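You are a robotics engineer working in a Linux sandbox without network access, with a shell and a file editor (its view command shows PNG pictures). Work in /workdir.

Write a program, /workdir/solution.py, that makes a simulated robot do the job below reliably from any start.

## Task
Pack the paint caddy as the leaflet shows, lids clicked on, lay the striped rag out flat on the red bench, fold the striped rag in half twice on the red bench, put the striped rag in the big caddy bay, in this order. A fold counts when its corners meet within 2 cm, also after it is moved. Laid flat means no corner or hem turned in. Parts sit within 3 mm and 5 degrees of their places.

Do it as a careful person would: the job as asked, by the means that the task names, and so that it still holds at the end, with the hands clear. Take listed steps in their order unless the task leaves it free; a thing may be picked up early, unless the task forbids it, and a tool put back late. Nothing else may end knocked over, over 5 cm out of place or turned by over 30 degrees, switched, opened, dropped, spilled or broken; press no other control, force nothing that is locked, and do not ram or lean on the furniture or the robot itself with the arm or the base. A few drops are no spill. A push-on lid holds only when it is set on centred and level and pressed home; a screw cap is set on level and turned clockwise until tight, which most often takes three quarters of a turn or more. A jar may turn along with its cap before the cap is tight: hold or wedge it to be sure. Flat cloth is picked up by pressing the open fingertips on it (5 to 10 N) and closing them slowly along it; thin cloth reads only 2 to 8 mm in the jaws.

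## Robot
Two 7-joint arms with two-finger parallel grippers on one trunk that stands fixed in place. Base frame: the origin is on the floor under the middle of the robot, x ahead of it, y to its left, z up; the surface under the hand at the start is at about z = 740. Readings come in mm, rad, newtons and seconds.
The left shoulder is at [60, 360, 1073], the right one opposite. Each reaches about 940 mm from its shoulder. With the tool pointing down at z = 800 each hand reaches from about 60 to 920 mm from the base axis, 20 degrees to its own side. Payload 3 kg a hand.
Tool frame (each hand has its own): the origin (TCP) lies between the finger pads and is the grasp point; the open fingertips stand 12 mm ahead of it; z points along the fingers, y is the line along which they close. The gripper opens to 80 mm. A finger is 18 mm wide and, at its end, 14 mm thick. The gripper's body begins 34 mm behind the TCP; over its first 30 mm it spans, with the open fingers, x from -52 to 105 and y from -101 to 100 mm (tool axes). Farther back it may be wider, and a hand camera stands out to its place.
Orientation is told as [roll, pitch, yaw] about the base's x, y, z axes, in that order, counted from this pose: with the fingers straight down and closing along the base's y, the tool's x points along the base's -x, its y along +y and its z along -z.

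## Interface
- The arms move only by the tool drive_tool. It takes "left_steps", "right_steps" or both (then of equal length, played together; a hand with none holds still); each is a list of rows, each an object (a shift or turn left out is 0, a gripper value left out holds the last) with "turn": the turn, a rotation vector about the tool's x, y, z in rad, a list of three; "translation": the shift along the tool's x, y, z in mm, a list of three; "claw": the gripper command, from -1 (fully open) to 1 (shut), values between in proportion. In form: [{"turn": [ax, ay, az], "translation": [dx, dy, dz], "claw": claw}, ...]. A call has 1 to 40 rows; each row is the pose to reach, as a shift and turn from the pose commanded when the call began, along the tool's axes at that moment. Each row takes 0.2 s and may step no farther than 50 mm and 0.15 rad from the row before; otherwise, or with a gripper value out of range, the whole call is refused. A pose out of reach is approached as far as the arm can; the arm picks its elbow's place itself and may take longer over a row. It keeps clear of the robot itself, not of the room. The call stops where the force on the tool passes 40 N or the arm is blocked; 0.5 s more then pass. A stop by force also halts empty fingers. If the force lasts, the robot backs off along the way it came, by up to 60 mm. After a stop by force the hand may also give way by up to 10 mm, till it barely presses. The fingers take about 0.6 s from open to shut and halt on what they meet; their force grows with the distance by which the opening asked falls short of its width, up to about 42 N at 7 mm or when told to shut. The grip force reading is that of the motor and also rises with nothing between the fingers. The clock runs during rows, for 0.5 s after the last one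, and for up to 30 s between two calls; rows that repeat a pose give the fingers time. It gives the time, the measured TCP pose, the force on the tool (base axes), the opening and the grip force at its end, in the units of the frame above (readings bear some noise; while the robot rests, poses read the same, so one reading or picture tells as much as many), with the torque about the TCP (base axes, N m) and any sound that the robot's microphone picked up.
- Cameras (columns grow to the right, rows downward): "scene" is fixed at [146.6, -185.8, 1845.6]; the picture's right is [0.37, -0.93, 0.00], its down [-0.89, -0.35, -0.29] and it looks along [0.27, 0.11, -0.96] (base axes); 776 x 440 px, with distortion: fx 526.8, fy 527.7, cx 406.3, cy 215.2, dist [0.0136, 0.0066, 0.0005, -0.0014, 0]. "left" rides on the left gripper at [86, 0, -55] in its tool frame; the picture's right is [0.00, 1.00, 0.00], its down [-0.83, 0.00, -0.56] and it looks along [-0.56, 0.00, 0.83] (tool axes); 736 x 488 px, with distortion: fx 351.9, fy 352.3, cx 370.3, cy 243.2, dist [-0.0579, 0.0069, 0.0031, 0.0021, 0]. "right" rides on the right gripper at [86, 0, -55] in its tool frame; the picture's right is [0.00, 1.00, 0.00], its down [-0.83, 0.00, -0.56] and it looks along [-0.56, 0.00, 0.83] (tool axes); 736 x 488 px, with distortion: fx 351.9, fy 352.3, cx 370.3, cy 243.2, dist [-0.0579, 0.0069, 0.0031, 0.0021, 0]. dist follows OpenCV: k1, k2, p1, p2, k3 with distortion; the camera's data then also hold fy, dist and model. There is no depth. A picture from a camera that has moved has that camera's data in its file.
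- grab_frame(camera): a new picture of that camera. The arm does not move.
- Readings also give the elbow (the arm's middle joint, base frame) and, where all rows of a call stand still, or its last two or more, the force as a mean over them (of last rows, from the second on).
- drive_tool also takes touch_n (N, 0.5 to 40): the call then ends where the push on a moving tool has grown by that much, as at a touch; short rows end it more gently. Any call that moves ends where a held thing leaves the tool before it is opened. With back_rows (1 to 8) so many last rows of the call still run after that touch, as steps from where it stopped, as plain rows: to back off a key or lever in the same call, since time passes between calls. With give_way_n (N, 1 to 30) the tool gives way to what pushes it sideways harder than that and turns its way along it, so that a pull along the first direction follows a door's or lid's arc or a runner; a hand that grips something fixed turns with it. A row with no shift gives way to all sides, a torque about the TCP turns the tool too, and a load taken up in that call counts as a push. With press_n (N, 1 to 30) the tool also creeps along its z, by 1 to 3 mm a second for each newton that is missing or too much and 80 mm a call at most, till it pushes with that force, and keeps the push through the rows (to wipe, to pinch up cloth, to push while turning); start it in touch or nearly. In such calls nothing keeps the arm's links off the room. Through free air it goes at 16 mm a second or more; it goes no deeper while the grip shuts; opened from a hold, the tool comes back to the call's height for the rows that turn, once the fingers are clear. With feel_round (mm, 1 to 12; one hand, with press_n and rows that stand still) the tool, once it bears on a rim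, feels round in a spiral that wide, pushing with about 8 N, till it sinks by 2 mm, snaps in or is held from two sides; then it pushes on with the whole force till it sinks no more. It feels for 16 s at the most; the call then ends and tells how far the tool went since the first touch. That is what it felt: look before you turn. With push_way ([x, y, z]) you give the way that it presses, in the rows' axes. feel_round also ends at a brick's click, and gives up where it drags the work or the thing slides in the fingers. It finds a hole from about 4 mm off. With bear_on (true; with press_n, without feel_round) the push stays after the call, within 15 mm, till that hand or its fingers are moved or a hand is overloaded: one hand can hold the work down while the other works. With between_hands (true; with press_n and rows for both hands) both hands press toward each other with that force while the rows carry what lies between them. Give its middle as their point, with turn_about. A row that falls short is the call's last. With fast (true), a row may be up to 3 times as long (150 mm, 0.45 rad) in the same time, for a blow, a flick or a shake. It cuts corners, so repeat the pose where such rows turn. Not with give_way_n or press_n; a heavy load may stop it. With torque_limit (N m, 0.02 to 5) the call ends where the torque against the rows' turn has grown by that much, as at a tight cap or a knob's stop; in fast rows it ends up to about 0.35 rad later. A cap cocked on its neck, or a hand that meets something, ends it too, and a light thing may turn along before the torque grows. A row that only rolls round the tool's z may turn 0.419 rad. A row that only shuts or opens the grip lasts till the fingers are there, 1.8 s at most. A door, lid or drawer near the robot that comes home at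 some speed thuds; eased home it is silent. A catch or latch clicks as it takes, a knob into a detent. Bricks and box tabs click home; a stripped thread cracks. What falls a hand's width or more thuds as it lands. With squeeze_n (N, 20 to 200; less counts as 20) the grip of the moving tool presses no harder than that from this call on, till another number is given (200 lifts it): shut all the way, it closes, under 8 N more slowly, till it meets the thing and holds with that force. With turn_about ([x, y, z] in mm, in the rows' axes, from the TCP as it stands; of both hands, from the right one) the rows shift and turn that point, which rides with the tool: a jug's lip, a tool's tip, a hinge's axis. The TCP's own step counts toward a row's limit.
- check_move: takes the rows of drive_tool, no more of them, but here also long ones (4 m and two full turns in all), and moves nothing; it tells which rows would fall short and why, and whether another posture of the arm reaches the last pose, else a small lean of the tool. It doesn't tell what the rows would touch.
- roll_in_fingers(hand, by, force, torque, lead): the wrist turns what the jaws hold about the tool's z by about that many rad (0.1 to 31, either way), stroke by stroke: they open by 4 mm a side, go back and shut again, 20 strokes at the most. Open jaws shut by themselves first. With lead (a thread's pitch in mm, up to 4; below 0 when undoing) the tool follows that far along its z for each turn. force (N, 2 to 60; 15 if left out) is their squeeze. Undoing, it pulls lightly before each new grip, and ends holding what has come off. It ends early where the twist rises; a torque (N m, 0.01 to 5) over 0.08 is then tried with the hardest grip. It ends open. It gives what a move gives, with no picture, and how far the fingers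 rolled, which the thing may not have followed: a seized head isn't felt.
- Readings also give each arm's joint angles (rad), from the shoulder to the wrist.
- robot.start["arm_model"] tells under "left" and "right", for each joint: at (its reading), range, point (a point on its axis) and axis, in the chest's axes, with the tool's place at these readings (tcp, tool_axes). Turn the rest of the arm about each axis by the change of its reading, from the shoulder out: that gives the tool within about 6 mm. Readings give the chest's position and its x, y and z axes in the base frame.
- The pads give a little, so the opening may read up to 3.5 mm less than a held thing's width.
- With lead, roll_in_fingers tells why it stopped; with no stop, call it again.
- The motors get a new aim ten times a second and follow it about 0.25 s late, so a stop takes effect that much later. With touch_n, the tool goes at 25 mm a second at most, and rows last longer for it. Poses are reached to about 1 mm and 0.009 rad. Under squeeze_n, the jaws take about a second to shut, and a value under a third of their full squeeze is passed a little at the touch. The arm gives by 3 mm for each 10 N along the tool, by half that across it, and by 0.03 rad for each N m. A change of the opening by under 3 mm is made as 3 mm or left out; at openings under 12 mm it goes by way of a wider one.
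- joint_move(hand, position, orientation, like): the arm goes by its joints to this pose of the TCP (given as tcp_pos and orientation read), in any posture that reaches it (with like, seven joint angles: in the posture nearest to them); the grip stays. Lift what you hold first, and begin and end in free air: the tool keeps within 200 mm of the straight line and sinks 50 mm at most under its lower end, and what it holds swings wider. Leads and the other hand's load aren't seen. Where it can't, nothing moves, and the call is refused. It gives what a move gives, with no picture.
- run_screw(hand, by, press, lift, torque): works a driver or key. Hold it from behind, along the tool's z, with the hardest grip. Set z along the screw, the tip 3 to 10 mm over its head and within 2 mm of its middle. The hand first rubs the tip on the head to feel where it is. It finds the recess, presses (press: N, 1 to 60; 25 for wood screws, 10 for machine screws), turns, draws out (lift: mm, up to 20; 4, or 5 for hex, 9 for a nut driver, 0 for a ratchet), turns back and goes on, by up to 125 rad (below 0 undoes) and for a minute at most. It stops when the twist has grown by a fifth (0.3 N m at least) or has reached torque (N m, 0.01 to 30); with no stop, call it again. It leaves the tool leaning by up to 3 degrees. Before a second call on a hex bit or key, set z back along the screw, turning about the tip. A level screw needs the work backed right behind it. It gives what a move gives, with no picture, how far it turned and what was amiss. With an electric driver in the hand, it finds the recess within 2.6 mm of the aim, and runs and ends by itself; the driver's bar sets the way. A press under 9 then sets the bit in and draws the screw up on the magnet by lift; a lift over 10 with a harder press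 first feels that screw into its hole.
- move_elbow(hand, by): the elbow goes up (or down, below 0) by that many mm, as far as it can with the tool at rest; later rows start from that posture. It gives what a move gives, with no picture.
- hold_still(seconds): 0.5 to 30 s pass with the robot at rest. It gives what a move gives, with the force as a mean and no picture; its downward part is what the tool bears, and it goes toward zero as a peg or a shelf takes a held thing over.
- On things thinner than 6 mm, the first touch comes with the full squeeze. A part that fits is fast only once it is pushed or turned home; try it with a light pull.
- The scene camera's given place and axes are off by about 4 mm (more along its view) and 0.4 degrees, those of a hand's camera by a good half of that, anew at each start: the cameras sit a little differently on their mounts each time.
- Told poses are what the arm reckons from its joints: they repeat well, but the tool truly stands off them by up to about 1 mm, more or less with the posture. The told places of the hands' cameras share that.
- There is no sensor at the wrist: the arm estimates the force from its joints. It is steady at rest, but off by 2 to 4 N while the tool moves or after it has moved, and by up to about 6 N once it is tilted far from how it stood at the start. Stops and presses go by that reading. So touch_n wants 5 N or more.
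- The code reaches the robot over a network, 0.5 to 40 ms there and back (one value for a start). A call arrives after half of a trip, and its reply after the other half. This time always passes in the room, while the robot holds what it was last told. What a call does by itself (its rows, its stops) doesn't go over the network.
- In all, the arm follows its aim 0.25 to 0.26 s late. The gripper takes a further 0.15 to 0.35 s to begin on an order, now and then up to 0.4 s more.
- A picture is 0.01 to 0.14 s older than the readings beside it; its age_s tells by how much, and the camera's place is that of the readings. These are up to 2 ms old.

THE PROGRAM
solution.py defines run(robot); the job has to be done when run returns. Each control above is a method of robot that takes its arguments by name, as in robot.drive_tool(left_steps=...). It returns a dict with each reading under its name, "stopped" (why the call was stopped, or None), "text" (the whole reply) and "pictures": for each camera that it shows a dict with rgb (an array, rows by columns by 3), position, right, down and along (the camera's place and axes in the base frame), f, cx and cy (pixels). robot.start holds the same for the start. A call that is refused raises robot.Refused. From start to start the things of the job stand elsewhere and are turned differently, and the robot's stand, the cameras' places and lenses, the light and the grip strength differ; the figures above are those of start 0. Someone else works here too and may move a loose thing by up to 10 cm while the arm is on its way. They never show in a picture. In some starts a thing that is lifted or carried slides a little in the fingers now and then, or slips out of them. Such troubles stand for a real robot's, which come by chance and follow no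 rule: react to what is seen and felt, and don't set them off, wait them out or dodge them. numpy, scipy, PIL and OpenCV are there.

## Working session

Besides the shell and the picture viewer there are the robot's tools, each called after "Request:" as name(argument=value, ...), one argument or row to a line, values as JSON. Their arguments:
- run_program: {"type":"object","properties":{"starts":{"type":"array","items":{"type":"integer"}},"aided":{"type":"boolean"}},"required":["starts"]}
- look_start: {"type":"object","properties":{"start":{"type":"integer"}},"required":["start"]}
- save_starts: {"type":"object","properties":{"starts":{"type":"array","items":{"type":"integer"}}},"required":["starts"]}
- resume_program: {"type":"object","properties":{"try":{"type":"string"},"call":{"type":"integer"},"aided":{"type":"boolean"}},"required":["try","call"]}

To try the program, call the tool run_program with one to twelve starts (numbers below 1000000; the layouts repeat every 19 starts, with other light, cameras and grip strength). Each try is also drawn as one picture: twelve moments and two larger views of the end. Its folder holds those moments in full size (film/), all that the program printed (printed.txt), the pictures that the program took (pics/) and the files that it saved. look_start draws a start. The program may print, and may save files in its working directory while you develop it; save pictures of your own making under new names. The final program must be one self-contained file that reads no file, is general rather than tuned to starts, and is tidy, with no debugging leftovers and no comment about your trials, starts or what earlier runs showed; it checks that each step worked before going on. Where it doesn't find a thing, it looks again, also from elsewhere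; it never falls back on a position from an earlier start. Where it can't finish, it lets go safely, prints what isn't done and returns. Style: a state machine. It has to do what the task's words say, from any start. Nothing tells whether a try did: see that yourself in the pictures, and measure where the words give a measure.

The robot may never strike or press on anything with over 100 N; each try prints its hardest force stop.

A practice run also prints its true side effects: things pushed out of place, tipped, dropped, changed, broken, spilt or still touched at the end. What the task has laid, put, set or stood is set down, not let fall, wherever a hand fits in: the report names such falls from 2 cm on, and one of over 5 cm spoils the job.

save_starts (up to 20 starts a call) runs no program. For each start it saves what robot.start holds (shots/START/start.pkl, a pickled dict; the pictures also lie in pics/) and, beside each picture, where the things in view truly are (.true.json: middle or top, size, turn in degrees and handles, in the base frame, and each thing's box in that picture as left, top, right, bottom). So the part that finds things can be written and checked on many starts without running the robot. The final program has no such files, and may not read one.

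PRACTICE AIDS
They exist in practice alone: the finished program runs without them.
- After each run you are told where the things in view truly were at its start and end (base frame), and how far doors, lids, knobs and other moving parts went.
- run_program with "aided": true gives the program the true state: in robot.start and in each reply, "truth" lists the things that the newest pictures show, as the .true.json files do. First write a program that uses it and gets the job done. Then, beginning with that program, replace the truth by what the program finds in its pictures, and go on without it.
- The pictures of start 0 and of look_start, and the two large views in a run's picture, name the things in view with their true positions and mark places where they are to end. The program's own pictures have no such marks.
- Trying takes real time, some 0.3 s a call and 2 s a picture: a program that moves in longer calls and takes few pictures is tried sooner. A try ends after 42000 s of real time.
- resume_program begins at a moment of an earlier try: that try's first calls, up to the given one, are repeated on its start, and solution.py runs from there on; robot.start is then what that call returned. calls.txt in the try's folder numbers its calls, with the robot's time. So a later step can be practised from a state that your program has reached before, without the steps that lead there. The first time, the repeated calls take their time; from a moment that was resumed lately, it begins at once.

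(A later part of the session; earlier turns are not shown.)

View /workdir/view/sc0.png

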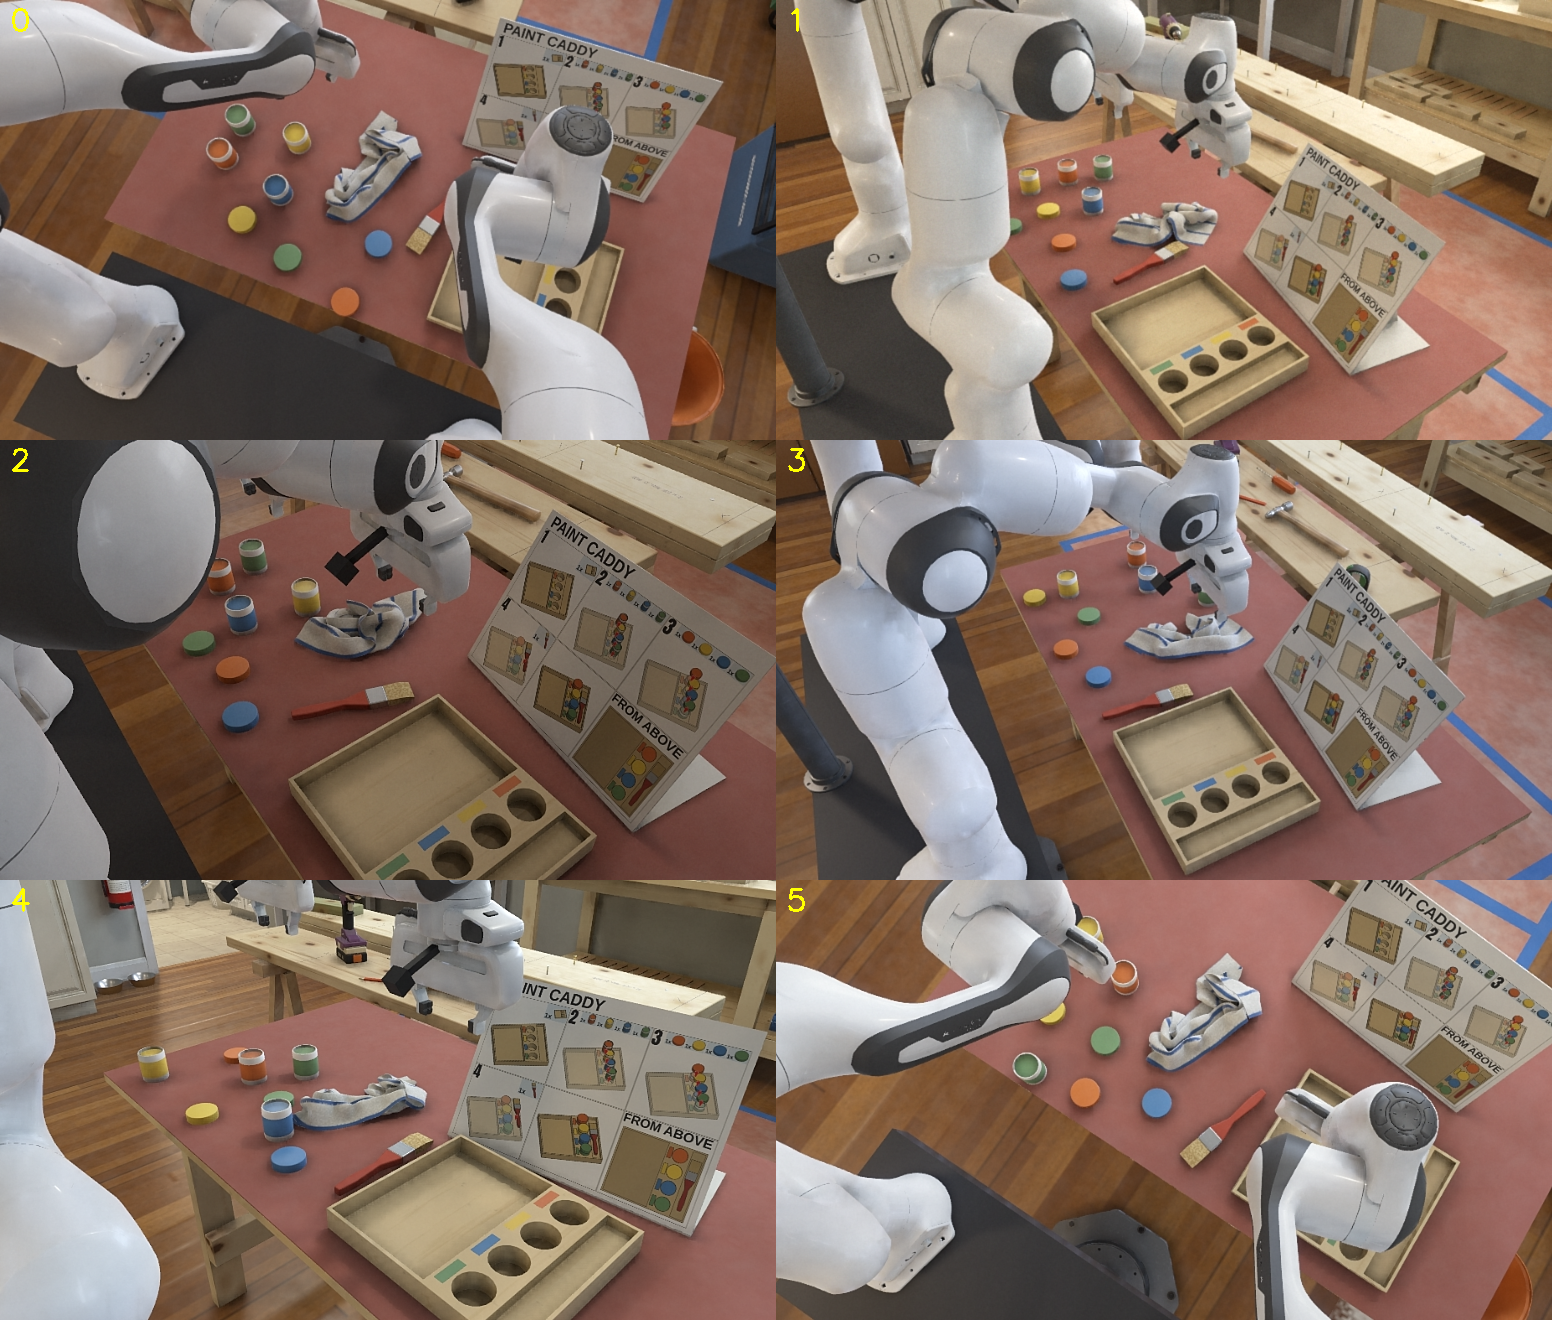

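View /workdir/view/sc1.png

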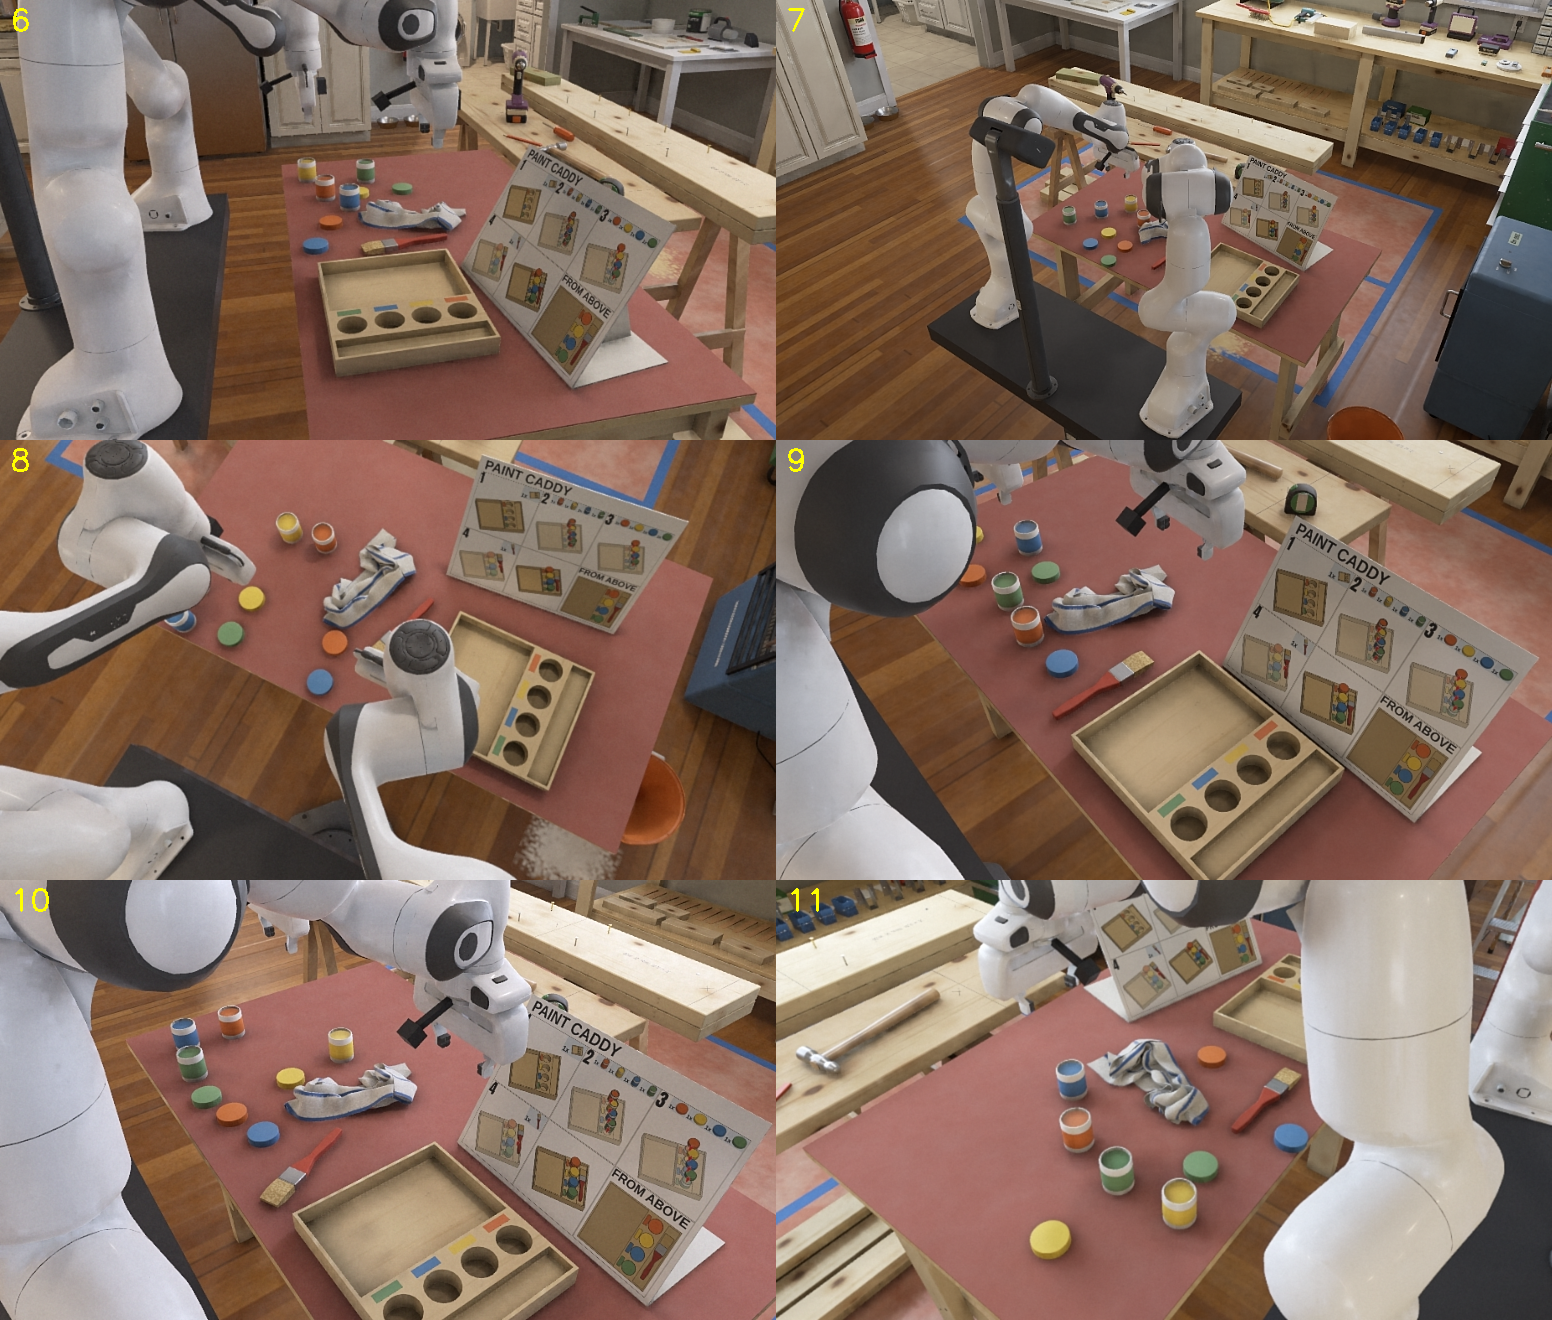

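View /workdir/view/sc2.png

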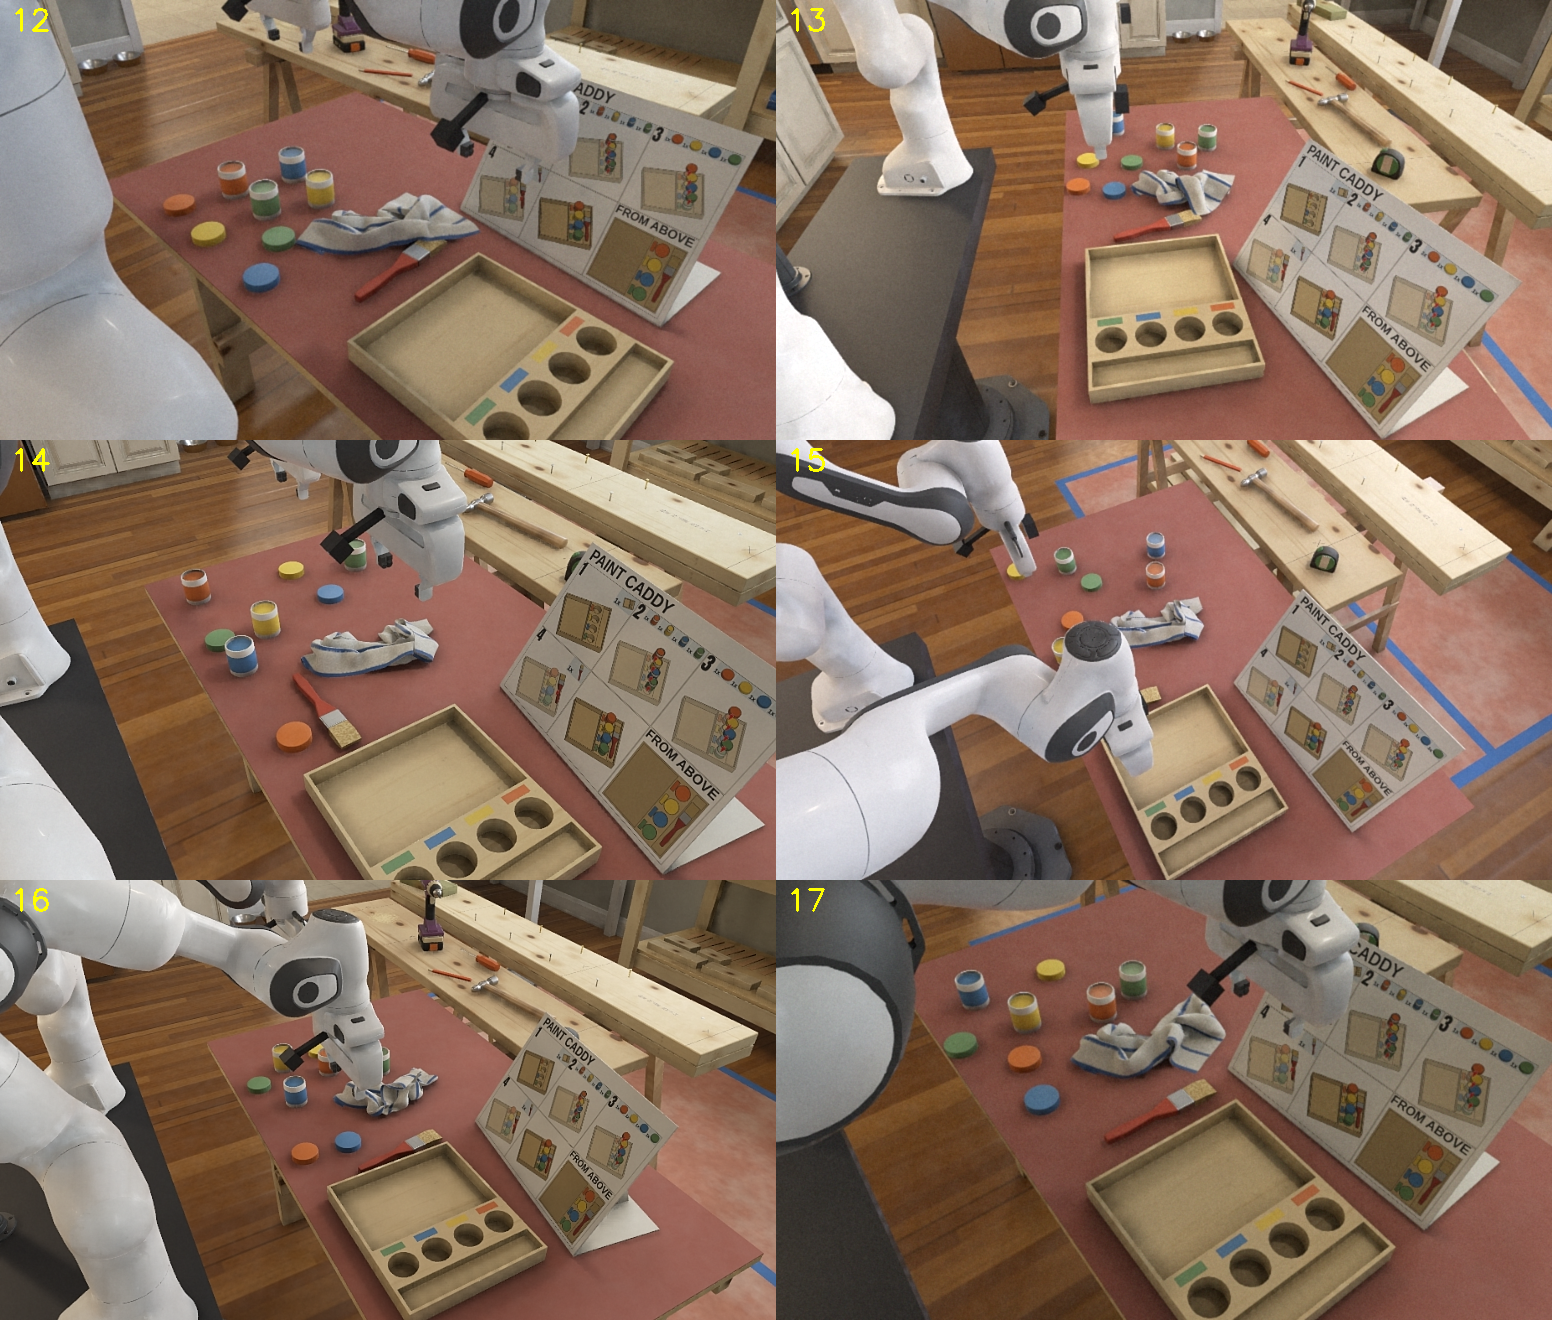

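```bash
cd /workdir && cat > dev/base0.py <<'E'
import math, pickle, time
import numpy as np, cv2
from scipy.spatial.transform import Rotation as Rot
R0 = np.diag([-1.0, 1.0, -1.0])
def ori(roll=0., pitch=0., yaw=0.):
    return Rot.from_euler('xyz', [roll, pitch, yaw]).as_matrix() @ R0
def rpy(R):
    return Rot.from_matrix(R @ R0).as_euler('xyz')
class Bot:
    def __init__(s, robot):
        s.r = robot; s.last = robot.start; s.n = 0
        s.cmd = {h: s.pose(h) for h in ('left', 'right')}
    def pose(s, h):
        return np.array(s.last[h + '_tcp_pos'], float), ori(*s.last[h + '_orientation'])
    def rows(s, h, p, R, n, claw=None):
        p0, Ra = s.cmd[h]
        rv = Rot.from_matrix(Ra.T @ R).as_rotvec(); d = Ra.T @ (np.array(p) - p0)
        out = []
        for i in range(1, n + 1):
            row = {'turn': list(map(float, rv * i / n)), 'translation': list(map(float, d * i / n))}
            if claw is not None: row['claw'] = claw
            out.append(row)
        return out
    def move(s, h, p, R=None, step=45., claw=None, **kw):
        p0, Ra = s.cmd[h]
        R = Ra if R is None else R
        n = int(max(1, math.ceil(np.linalg.norm(np.array(p) - p0) / step), math.ceil(Rot.from_matrix(Ra.T @ R).magnitude() / 0.14)))
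        t = time.time()
        s.last = s.r.drive_tool(**{h + '_steps': s.rows(h, p, R, n, claw)}, **kw)
        s.cmd[h] = (np.array(p, float), R)
        q, Q = s.pose(h)
        print(h, 'move', np.round(p, 1), '->', q, 'rot err', round(Rot.from_matrix(Q.T @ R).magnitude(), 4), s.last['stopped'], 'F', s.last[h + '_contact_force'], 'w', s.last[h + '_gripper_width'], 'j', s.last[h+'_joint angles'], 't', s.last['time'], 'real', round(time.time() - t, 1), list(s.last['pictures']))
        return s.last
    def grab(s, c):
        t = time.time()
        r = s.r.grab_frame(camera=c)
        s.n += 1
        pickle.dump(r, open(f'g{s.n:03d}_{c}.pkl', 'wb'))
        print('grab', s.n, c, round(time.time() - t, 1))
        return r
E
cp dev/base0.py solution.py; cat >> solution.py <<'E'
def run(robot):
    b = Bot(robot)
    print([m for m in dir(robot) if not m.startswith('_')])
    print(robot.start.get('truth'))
    b.move('right', [600, -325, 900], ori(0, -0.25, 0))
    print(b.last['text'])
    r = b.grab('right'); print(r['text'])
    b.move('right', [640, -450, 830], ori(0, -0.15, 0))
    b.grab('right')
    b.move('right', [640, -230, 830], ori(0, -0.15, 0))
    b.grab('right')
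    b.move('right', [470, -350, 1000], ori(0, 0.5, 0))
    b.grab('right')
    b.move('left', [560, 46, 950], ori(0, 0.5, 0))
    b.grab('left')
    b.move('left', [450, 250, 1150], ori(0, 0.5, 0))
    b.grab('left')
    b.grab('scene')
    r = robot.check_move(left_steps=b.rows('left', [1100, 250, 800], ori(0,0,0), 5))
    print({k:v for k,v in r.items() if k!='pictures'})
    r = robot.check_move(left_steps=b.rows('left', [500, 250, 800], ori(0,0,0), 5))
    print({k:v for k,v in r.items() if k!='pictures'})
E
```

```text
(no output)
```

Request:
run_program(
  starts=[0],
  aided=true,
)

```text
start 0: the program ran to its end; ended at 12 s after 15 calls; force stops 0; side effects: none; picture: runs/002_start0/film.png
truly, at the start (base frame, mm): green sample pot middle [530.0, 365.0, 771.0], turned 177.0 degrees; blue sample pot middle [410.0, 213.0, 771.0], turned 136.0 degrees; yellow sample pot middle [537.0, 227.0, 771.0], turned -88.0 degrees; orange sample pot middle [442.0, 364.0, 771.0], turned -26.0 degrees; sash brush middle [500.0, -127.0, 748.0], turned 77.0 degrees; green pot lid middle [286.0, 137.0, 747.0], turned -69.0 degrees; blue pot lid middle [383.0, -31.0, 747.0], turned -178.0 degrees; yellow pot lid middle [326.0, 266.0, 747.0], turned -95.0 degrees; orange pot lid middle [244.0, -14.0, 747.0], turned 51.0 degrees; striped rag middle [531.0, 46.0, 756.0], its own corners [[411.0, 56.0, 741.0], [493.0, 109.0, 742.0], [686.0, 87.0, 741.0], [578.0, -31.0, 777.0]], 23% lying open; red bench top [570.0, -75.0, 740.0], turned -90.0 degrees; big caddy bay top [415.0, -281.0, 746.0], turned -90.0 degrees; paint caddy middle [415.0, -350.0, 758.0], turned -90.0 degrees; leaflet middle [774.0, -325.0, 873.0], turned -88.0 degrees
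truly, at the end (base frame, mm): green sample pot middle [530.0, 365.0, 771.0], turned 177.0 degrees; blue sample pot middle [410.0, 213.0, 771.0], turned 136.0 degrees; yellow sample pot middle [537.0, 227.0, 771.0], turned -88.0 degrees; orange sample pot middle [442.0, 364.0, 771.0], turned -26.0 degrees; sash brush middle [500.0, -127.0, 748.0], turned 77.0 degrees; green pot lid middle [286.0, 137.0, 747.0], turned -69.0 degrees; blue pot lid middle [383.0, -31.0, 747.0], turned -178.0 degrees; yellow pot lid middle [326.0, 266.0, 747.0], turned -95.0 degrees; orange pot lid middle [244.0, -14.0, 747.0], turned 51.0 degrees; striped rag middle [531.0, 46.0, 756.0], its own corners [[411.0, 56.0, 741.0], [493.0, 109.0, 742.0], [686.0, 87.0, 741.0], [578.0, -31.0, 777.0]], 23% lying open; red bench top [570.0, -75.0, 740.0], turned -90.0 degrees; big caddy bay top [415.0, -281.0, 746.0], turned -90.0 degrees; paint caddy middle [415.0, -350.0, 758.0], turned -90.0 degrees; leaflet middle [774.0, -325.0, 873.0], turned -88.0 degrees
746.0], 'size': [184.0, 272.0], 'yaw': -90.0}, {'name': 'paint caddy', 'centre': [415.0, -350.0, 758.0], 'size': [334.0, 284.0, 36.0], 'yaw': -90.0, 'tilt': 0, 'foot_top_z': [740.0, 776.0]}, {'name': 'leaflet', 'centre': [774.0, -325.0, 873.0], 'size': [420.0, 193.0, 265.0], 'yaw': -88.0, 'tilt': 0, 'foot_top_z': [740.0, 1005.0]}]}
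{'stopped': None, 'text': 'every row is in reach', 'every row is in reach': '', 'truth': [{'name': 'green sample pot', 'centre': [530.0, 365.0, 771.0], 'size': [52.0, 52.0, 62.0], 'yaw': 177.0, 'tilt': 0, 'foot_top_z': [740.0, 802.0]}, {'name': 'blue sample pot', 'centre': [410.0, 213.0, 771.0], 'size': [52.0, 52.0, 62.0], 'yaw': 136.0, 'tilt': 0, 'foot_top_z': [740.0, 802.0]}, {'name': 'yellow sample pot', 'centre': [537.0, 227.0, 771.0], 'size': [52.0, 52.0, 62.0], 'yaw': -88.0, 'tilt': 0, 'foot_top_z': [740.0, 802.0]}, {'name': 'orange sample pot', 'centre': [442.0, 364.0, 771.0], 'size': [52.0, 52.0, 62.0], 'yaw': -26.0, 'tilt': 0, 'foot_top_z': [740.0, 802.0]}, {'name': 'sash brush', 'centre': [500.0, -127.0, 748.0], 'size': [38.0, 208.0, 16.0], 'yaw': 77.0, 'tilt': 0, 'foot_top_z': [739.0, 757.0]}, {'name': 'green pot lid', 'centre': [286.0, 137.0, 747.0], 'size': [58.0, 58.0, 15.0], 'yaw': -69.0, 'tilt': 0, 'foot_top_z': [740.0, 755.0]}, {'name': 'blue pot lid', 'centre': [383.0, -31.0, 747.0], 'size': [58.0, 58.0, 15.0], 'yaw': -178.0, 'tilt': 0, 'foot_top_z': [740.0, 755.0]}, {'name': 'yellow pot lid', 'centre': [326.0, 266.0, 747.0], 'size': [58.0, 58.0, 15.0], 'yaw': -95.0, 'tilt': 0, 'foot_top_z': [740.0, 755.0]}, {'name': 'orange pot lid', 'centre': [244.0, -14.0, 747.0], 'size': [58.0, 58.0, 15.0], 'yaw': 51.0, 'tilt': 0, 'foot_top_z': [740.0, 755.0]}, {'name': 'striped rag', 'centre': [531.0, 46.0, 756.0], 'corners': [[405.0, 51.0, 744.0], [608.0, -45.0, 751.0], [686.0, 87.0, 741.0], [401.0, 100.0, 741.0]], 'top_z': 794.0, 'own_corners': [[411.0, 56.0, 741.0], [493.0, 109.0, 742.0], [686.0, 87.0, 741.0], [578.0, -31.0, 777.0]], 'lies_open': 0.23}, {'name': 'red bench', 'top': [570.0, -75.0, 740.0], 'size': [1230.0, 680.0], 'yaw': -90.0}, {'name': 'big caddy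 bay', 'top': [415.0, -281.0, 746.0], 'size': [184.0, 272.0], 'yaw': -90.0}, {'name': 'paint caddy', 'centre': [415.0, -350.0, 758.0], 'size': [334.0, 284.0, 36.0], 'yaw': -90.0, 'tilt': 0, 'foot_top_z': [740.0, 776.0]}, {'name': 'leaflet', 'centre': [774.0, -325.0, 873.0], 'size': [420.0, 193.0, 265.0], 'yaw': -88.0, 'tilt': 0, 'foot_top_z': [740.0, 1005.0]}]}
```

```bash
cd /workdir; ls -R runs | head -80; cut -c1-420 runs/002_start0/printed.txt; cat runs/002_start0/calls.txt | cut -c1-200
```

```text
runs:
002_start0

runs/002_start0:
calls.txt
film
film.png
g001_right.pkl
g002_right.pkl
g003_right.pkl
g004_right.pkl
g005_left.pkl
g006_left.pkl
g007_scene.pkl
pics
printed.txt
solution.py

runs/002_start0/film:
00_0s.png
01_0s.png
02_5s.png
03_5s.png
04_5s.png
05_12s.png
06_12s.png
07_12s.png
08_12s.png
09_12s.png
10_12s.png
11_12s.png

runs/002_start0/pics:
000_left.json
000_left.png
000_right.json
000_right.png
000_scene.json
000_scene.png
002_right.json
002_right.png
004_right.json
004_right.png
007_right.json
007_right.png
009_right.json
009_right.png
011_left.json
011_left.png
014_left.json
014_left.png
015_scene.json
015_scene.png
['Refused', 'start']
[{'name': 'green sample pot', 'centre': [530.0, 365.0, 771.0], 'size': [52.0, 52.0, 62.0], 'yaw': 177.0, 'tilt': 0, 'foot_top_z': [740.0, 802.0]}, {'name': 'blue sample pot', 'centre': [410.0, 213.0, 771.0], 'size': [52.0, 52.0, 62.0], 'yaw': 136.0, 'tilt': 0, 'foot_top_z': [740.0, 802.0]}, {'name': 'yellow sample pot', 'centre': [537.0, 227.0, 771.0], 'size': [52.0, 52.0, 62.0], 'yaw': -88.0, 'tilt': 0, 'foot_top_z'
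right move [ 600 -325  900] -> [ 599.7 -324.6  900.5] rot err 0.0095 None F [1.3, -1.9, 2.5] w 79.9 j [0.007, 0.187, 0.054, 2.419, -0.073, 0.297, 0.122] t 1.5 real 2.2 []
time: 1.5
left_tcp_pos: [577.4, 171.6, 1029.1]
left_orientation: [0.0, -0.002, 0.0]
left_contact_force: [1.2, 1.3, 0.4]
left_moment: [-0.19, 0.14, 0.05]
left_gripper_width: 79.9
left_finger_force: 0.0
left_joint angles: [0.243, 0.054, 0.108, 2.117, -0.007, 0.97, 0.354]
left_elbow: [154.1, 328.1, 1383.9]
right_tcp_pos: [599.7, -324.6, 900.5]
right_orientation: [0.002, -0.241, 0.002]
right_contact_force: [1.3, -1.9, 2.5]
right_moment: [0.1, 0.16, 0.16]
right_gripper_width: 79.9
right_finger_force: 0.0
right_joint angles: [0.007, 0.187, 0.054, 2.419, -0.073, 0.297, 0.122]
right_elbow: [198.8, -354.9, 1368.0]
right joints allow a turn about the tool's z of: [2.793, -4.538]
chest position: [-0.2, 0.3, 1073.1]
chest axes: [[1.0, 0.0, 0.0003], [0.0, 1.0, -0.0002], [-0.0003, 0.0002, 1.0]]
grab 1 right 1.1
taken
right move [ 640 -450  830] -> [ 640.  -449.3  830.2] rot err 0.0022 None F [0.5, -0.5, 1.6] w 79.9 j [-0.209, 0.459, 0.052, 2.185, 0.007, 0.351, -0.171] t 2.9 real 1.7 []
grab 2 right 0.9
right move [ 640 -230  830] -> [ 640.1 -231.7  830. ] rot err 0.0028 None F [1.2, 0.0, 0.3] w 79.9 j [0.218, 0.473, -0.002, 2.159, -0.089, 0.365, 0.3] t 5.1 real 2.9 []
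grab 3 right 1.4
right move [ 470 -350 1000] -> [ 470.3 -351.7 1000.6] rot err 0.0087 None F [-0.7, -0.1, 1.6] w 79.9 j [0.028, -0.023, -0.01, 2.243, 0.01, 1.414, 0.014] t 7.0 real 2.4 []
grab 4 right 1.1
left move [560  46 950] -> [560.2  46.4 950.8] rot err 0.0063 None F [1.9, 1.8, 0.3] w 79.9 j [0.323, 0.524, 0.195, 1.623, 0.141, 1.44, 0.464] t 9.1 real 2.8 []
grab 5 left 1.0
left move [ 450  250 1150] -> [ 451.   249.8 1149.6] rot err 0.0014 None F [0.9, 0.4, 1.3] w 79.9 j [0.134, -0.155, 0.079, 2.002, 0.112, 1.784, 0.204] t 11.7 real 3.7 []
grab 6 left 1.5
grab 7 scene 0.8
{'stopped': None, 'text': 'left hand would fall short: row 3, 4, 5 (row 3: the arm is stretched; short by 43.0 mm and 0.017 rad; no clear posture reaches the last pose from here)', 'left hand would fall short': 'row 3, 4, 5 (row 3: the arm is stretched; short by 43.0 mm and 0.017 rad; no clear posture reaches the last pose from here)', 'truth': [{'name': 'green sample pot', 'centre': [530.0, 365.0, 771.0], 'size': [5
{'stopped': None, 'text': 'every row is in reach', 'every row is in reach': '', 'truth': [{'name': 'green sample pot', 'centre': [530.0, 365.0, 771.0], 'size': [52.0, 52.0, 62.0], 'yaw': 177.0, 'tilt': 0, 'foot_top_z': [740.0, 802.0]}, {'name': 'blue sample pot', 'centre': [410.0, 213.0, 771.0], 'size': [52.0, 52.0, 62.0], 'yaw': 136.0, 'tilt': 0, 'foot_top_z': [740.0, 802.0]}, {'name': 'yellow sample pot', 'centre':
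1 1.5 s drive_tool
2 1.5 s grab_frame
3 2.9 s drive_tool
4 2.9 s grab_frame
5 5.1 s drive_tool
6 5.1 s grab_frame
7 7.0 s drive_tool
8 7.0 s grab_frame
9 9.1 s drive_tool
10 9.1 s grab_frame
11 11.7 s drive_tool
12 11.7 s grab_frame
13 11.7 s grab_frame
14 11.8 s check_move
15 11.8 s check_move
```

```bash
cd /workdir && cat > dev/mont.py <<'E'
import sys,cv2,numpy as np,os
def mont(files,out,cols=2,scale=1.0,rot=False):
    ims=[]
    for f in files:
        im=cv2.imread(f) if isinstance(f,str) else f
        if rot: im=im[::-1,::-1].copy()
        im=cv2.resize(im,None,fx=scale,fy=scale,interpolation=cv2.INTER_AREA if scale<1 else cv2.INTER_CUBIC)
        if isinstance(f,str): cv2.putText(im,'/'.join(f.split('/')[1:2]+f.split('/')[-1:])[:-4],(4,14),0,0.45,(0,255,255),1)
        ims.append(im)
    h=max(i.shape[0] for i in ims);w=max(i.shape[1] for i in ims)
    ims=[cv2.copyMakeBorder(i,0,h-i.shape[0],0,w-i.shape[1],0) for i in ims]
    while len(ims)%cols: ims.append(ims[0]*0)
    cv2.imwrite(out,np.vstack([np.hstack(ims[k:k+cols]) for k in range(0,len(ims),cols)]))
if __name__=='__main__':
    a=sys.argv[1:]
    mont(a[4:],a[0],int(a[1]),float(a[2]),a[3]=='r')
E
R=runs/002_start0/pics; python3 dev/mont.py view/a.jpg 2 1 r $R/002_right.png $R/004_right.png $R/007_right.png $R/009_right.png $R/011_left.png $R/014_left.png
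```

```text
(no output)
```

View /workdir/view/a.jpg

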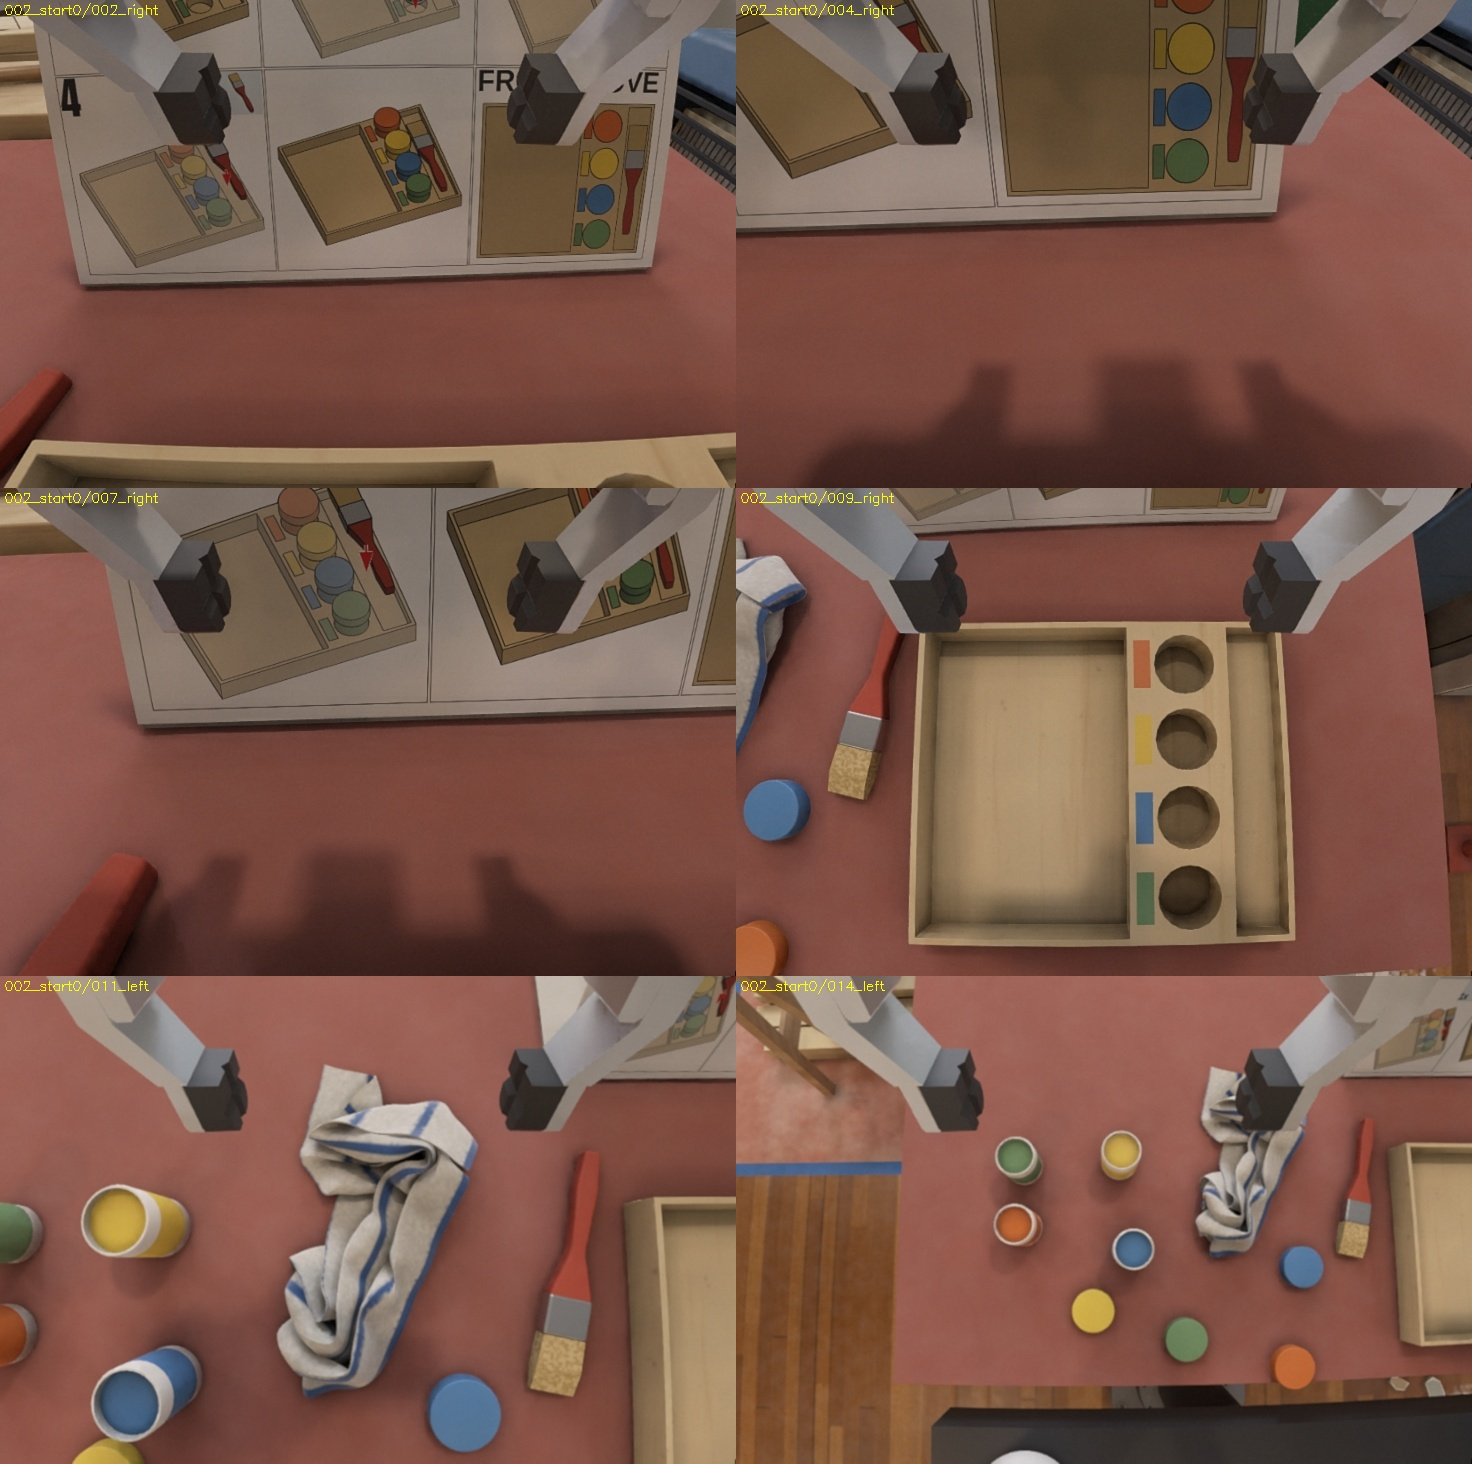

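```bash
cd /workdir && cat > dev/cam.py <<'E'
import numpy as np, cv2, json, pickle
class View:
    def __init__(s, pic):
        s.rgb = np.ascontiguousarray(np.asarray(pic['rgb'], np.uint8))
        s.pos = np.array(pic['position'], float)
        A = np.array([pic['right'], pic['down'], pic['along']], float)
        u, _, vt = np.linalg.svd(A); s.A = u @ vt
        s.K = np.array([[pic['f'], 0, pic['cx']], [0, pic.get('fy', pic['f']), pic['cy']], [0, 0, 1.]])
        s.dist = np.array(pic.get('dist', np.zeros(5)), float)
    def project(s, P):
        c = (np.asarray(P, float) - s.pos) @ s.A.T
        z = np.maximum(c[..., 2], 1e-3)
        x, y = np.clip(c[..., 0] / z, -2, 2), np.clip(c[..., 1] / z, -2, 2)
        k1, k2, p1, p2, k3 = s.dist
        r2 = x * x + y * y; g = 1 + r2 * (k1 + r2 * (k2 + r2 * k3))
        xd = x * g + 2 * p1 * x * y + p2 * (r2 + 2 * x * x); yd = y * g + p1 * (r2 + 2 * y * y) + 2 * p2 * x * y
        return np.stack([s.K[0, 0] * xd + s.K[0, 2], s.K[1, 1] * yd + s.K[1, 2]], -1)
    def rays(s, uv):
        n = cv2.undistortPoints(np.asarray(uv, float).reshape(-1, 1, 2), s.K, s.dist).reshape(-1, 2)
        return np.c_[n, np.ones(len(n))] @ s.A
    def onz(s, uv, z):
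        d = s.rays(uv); return s.pos + d * ((z - s.pos[2]) / d[:, 2])[:, None]
    def top(s, c, z, half, res):
        a = np.arange(-half, half + 1e-6, res)
        X, Y = np.meshgrid(c[0] - a, c[1] - a, indexing='ij')
        uv = s.project(np.stack([X, Y, np.full_like(X, z)], -1)).astype(np.float32)
        return cv2.remap(s.rgb, uv[..., 0], uv[..., 1], cv2.INTER_CUBIC)
def load(png):
    d = json.load(open(png[:-4] + '.json')); d['rgb'] = cv2.imread(png)[:, :, ::-1]
    return d
E
python3 - <<'E'
import sys; sys.path.insert(0,'dev')
from cam import *
v=View(load('runs/002_start0/pics/009_right.png'))
im=v.top((415,-350),776,180,0.4)[:,:,::-1].copy()
for k in range(-180,181,20):
    p=int((180-k)/0.4)
    cv2.line(im,(p,0),(p,8),(0,255,0));cv2.line(im,(0,p),(8,p),(0,255,0))
    cv2.putText(im,str(k),(p-12,20),0,0.35,(0,255,0));cv2.putText(im,str(k),(10,p+4),0,0.35,(0,255,0))
v=View(load('runs/002_start0/pics/002_right.png'))
u=cv2.undistort(v.rgb,v.K,v.dist)[::-1,::-1,::-1]
c=cv2.resize(u[90:270,465:675],None,fx=5,fy=5,interpolation=cv2.INTER_CUBIC)
cv2.imwrite('view/b.png',c)
cv2.imwrite('view/a.jpg',np.hstack([im[:900],c]))
E
```

```text
(no output)
```

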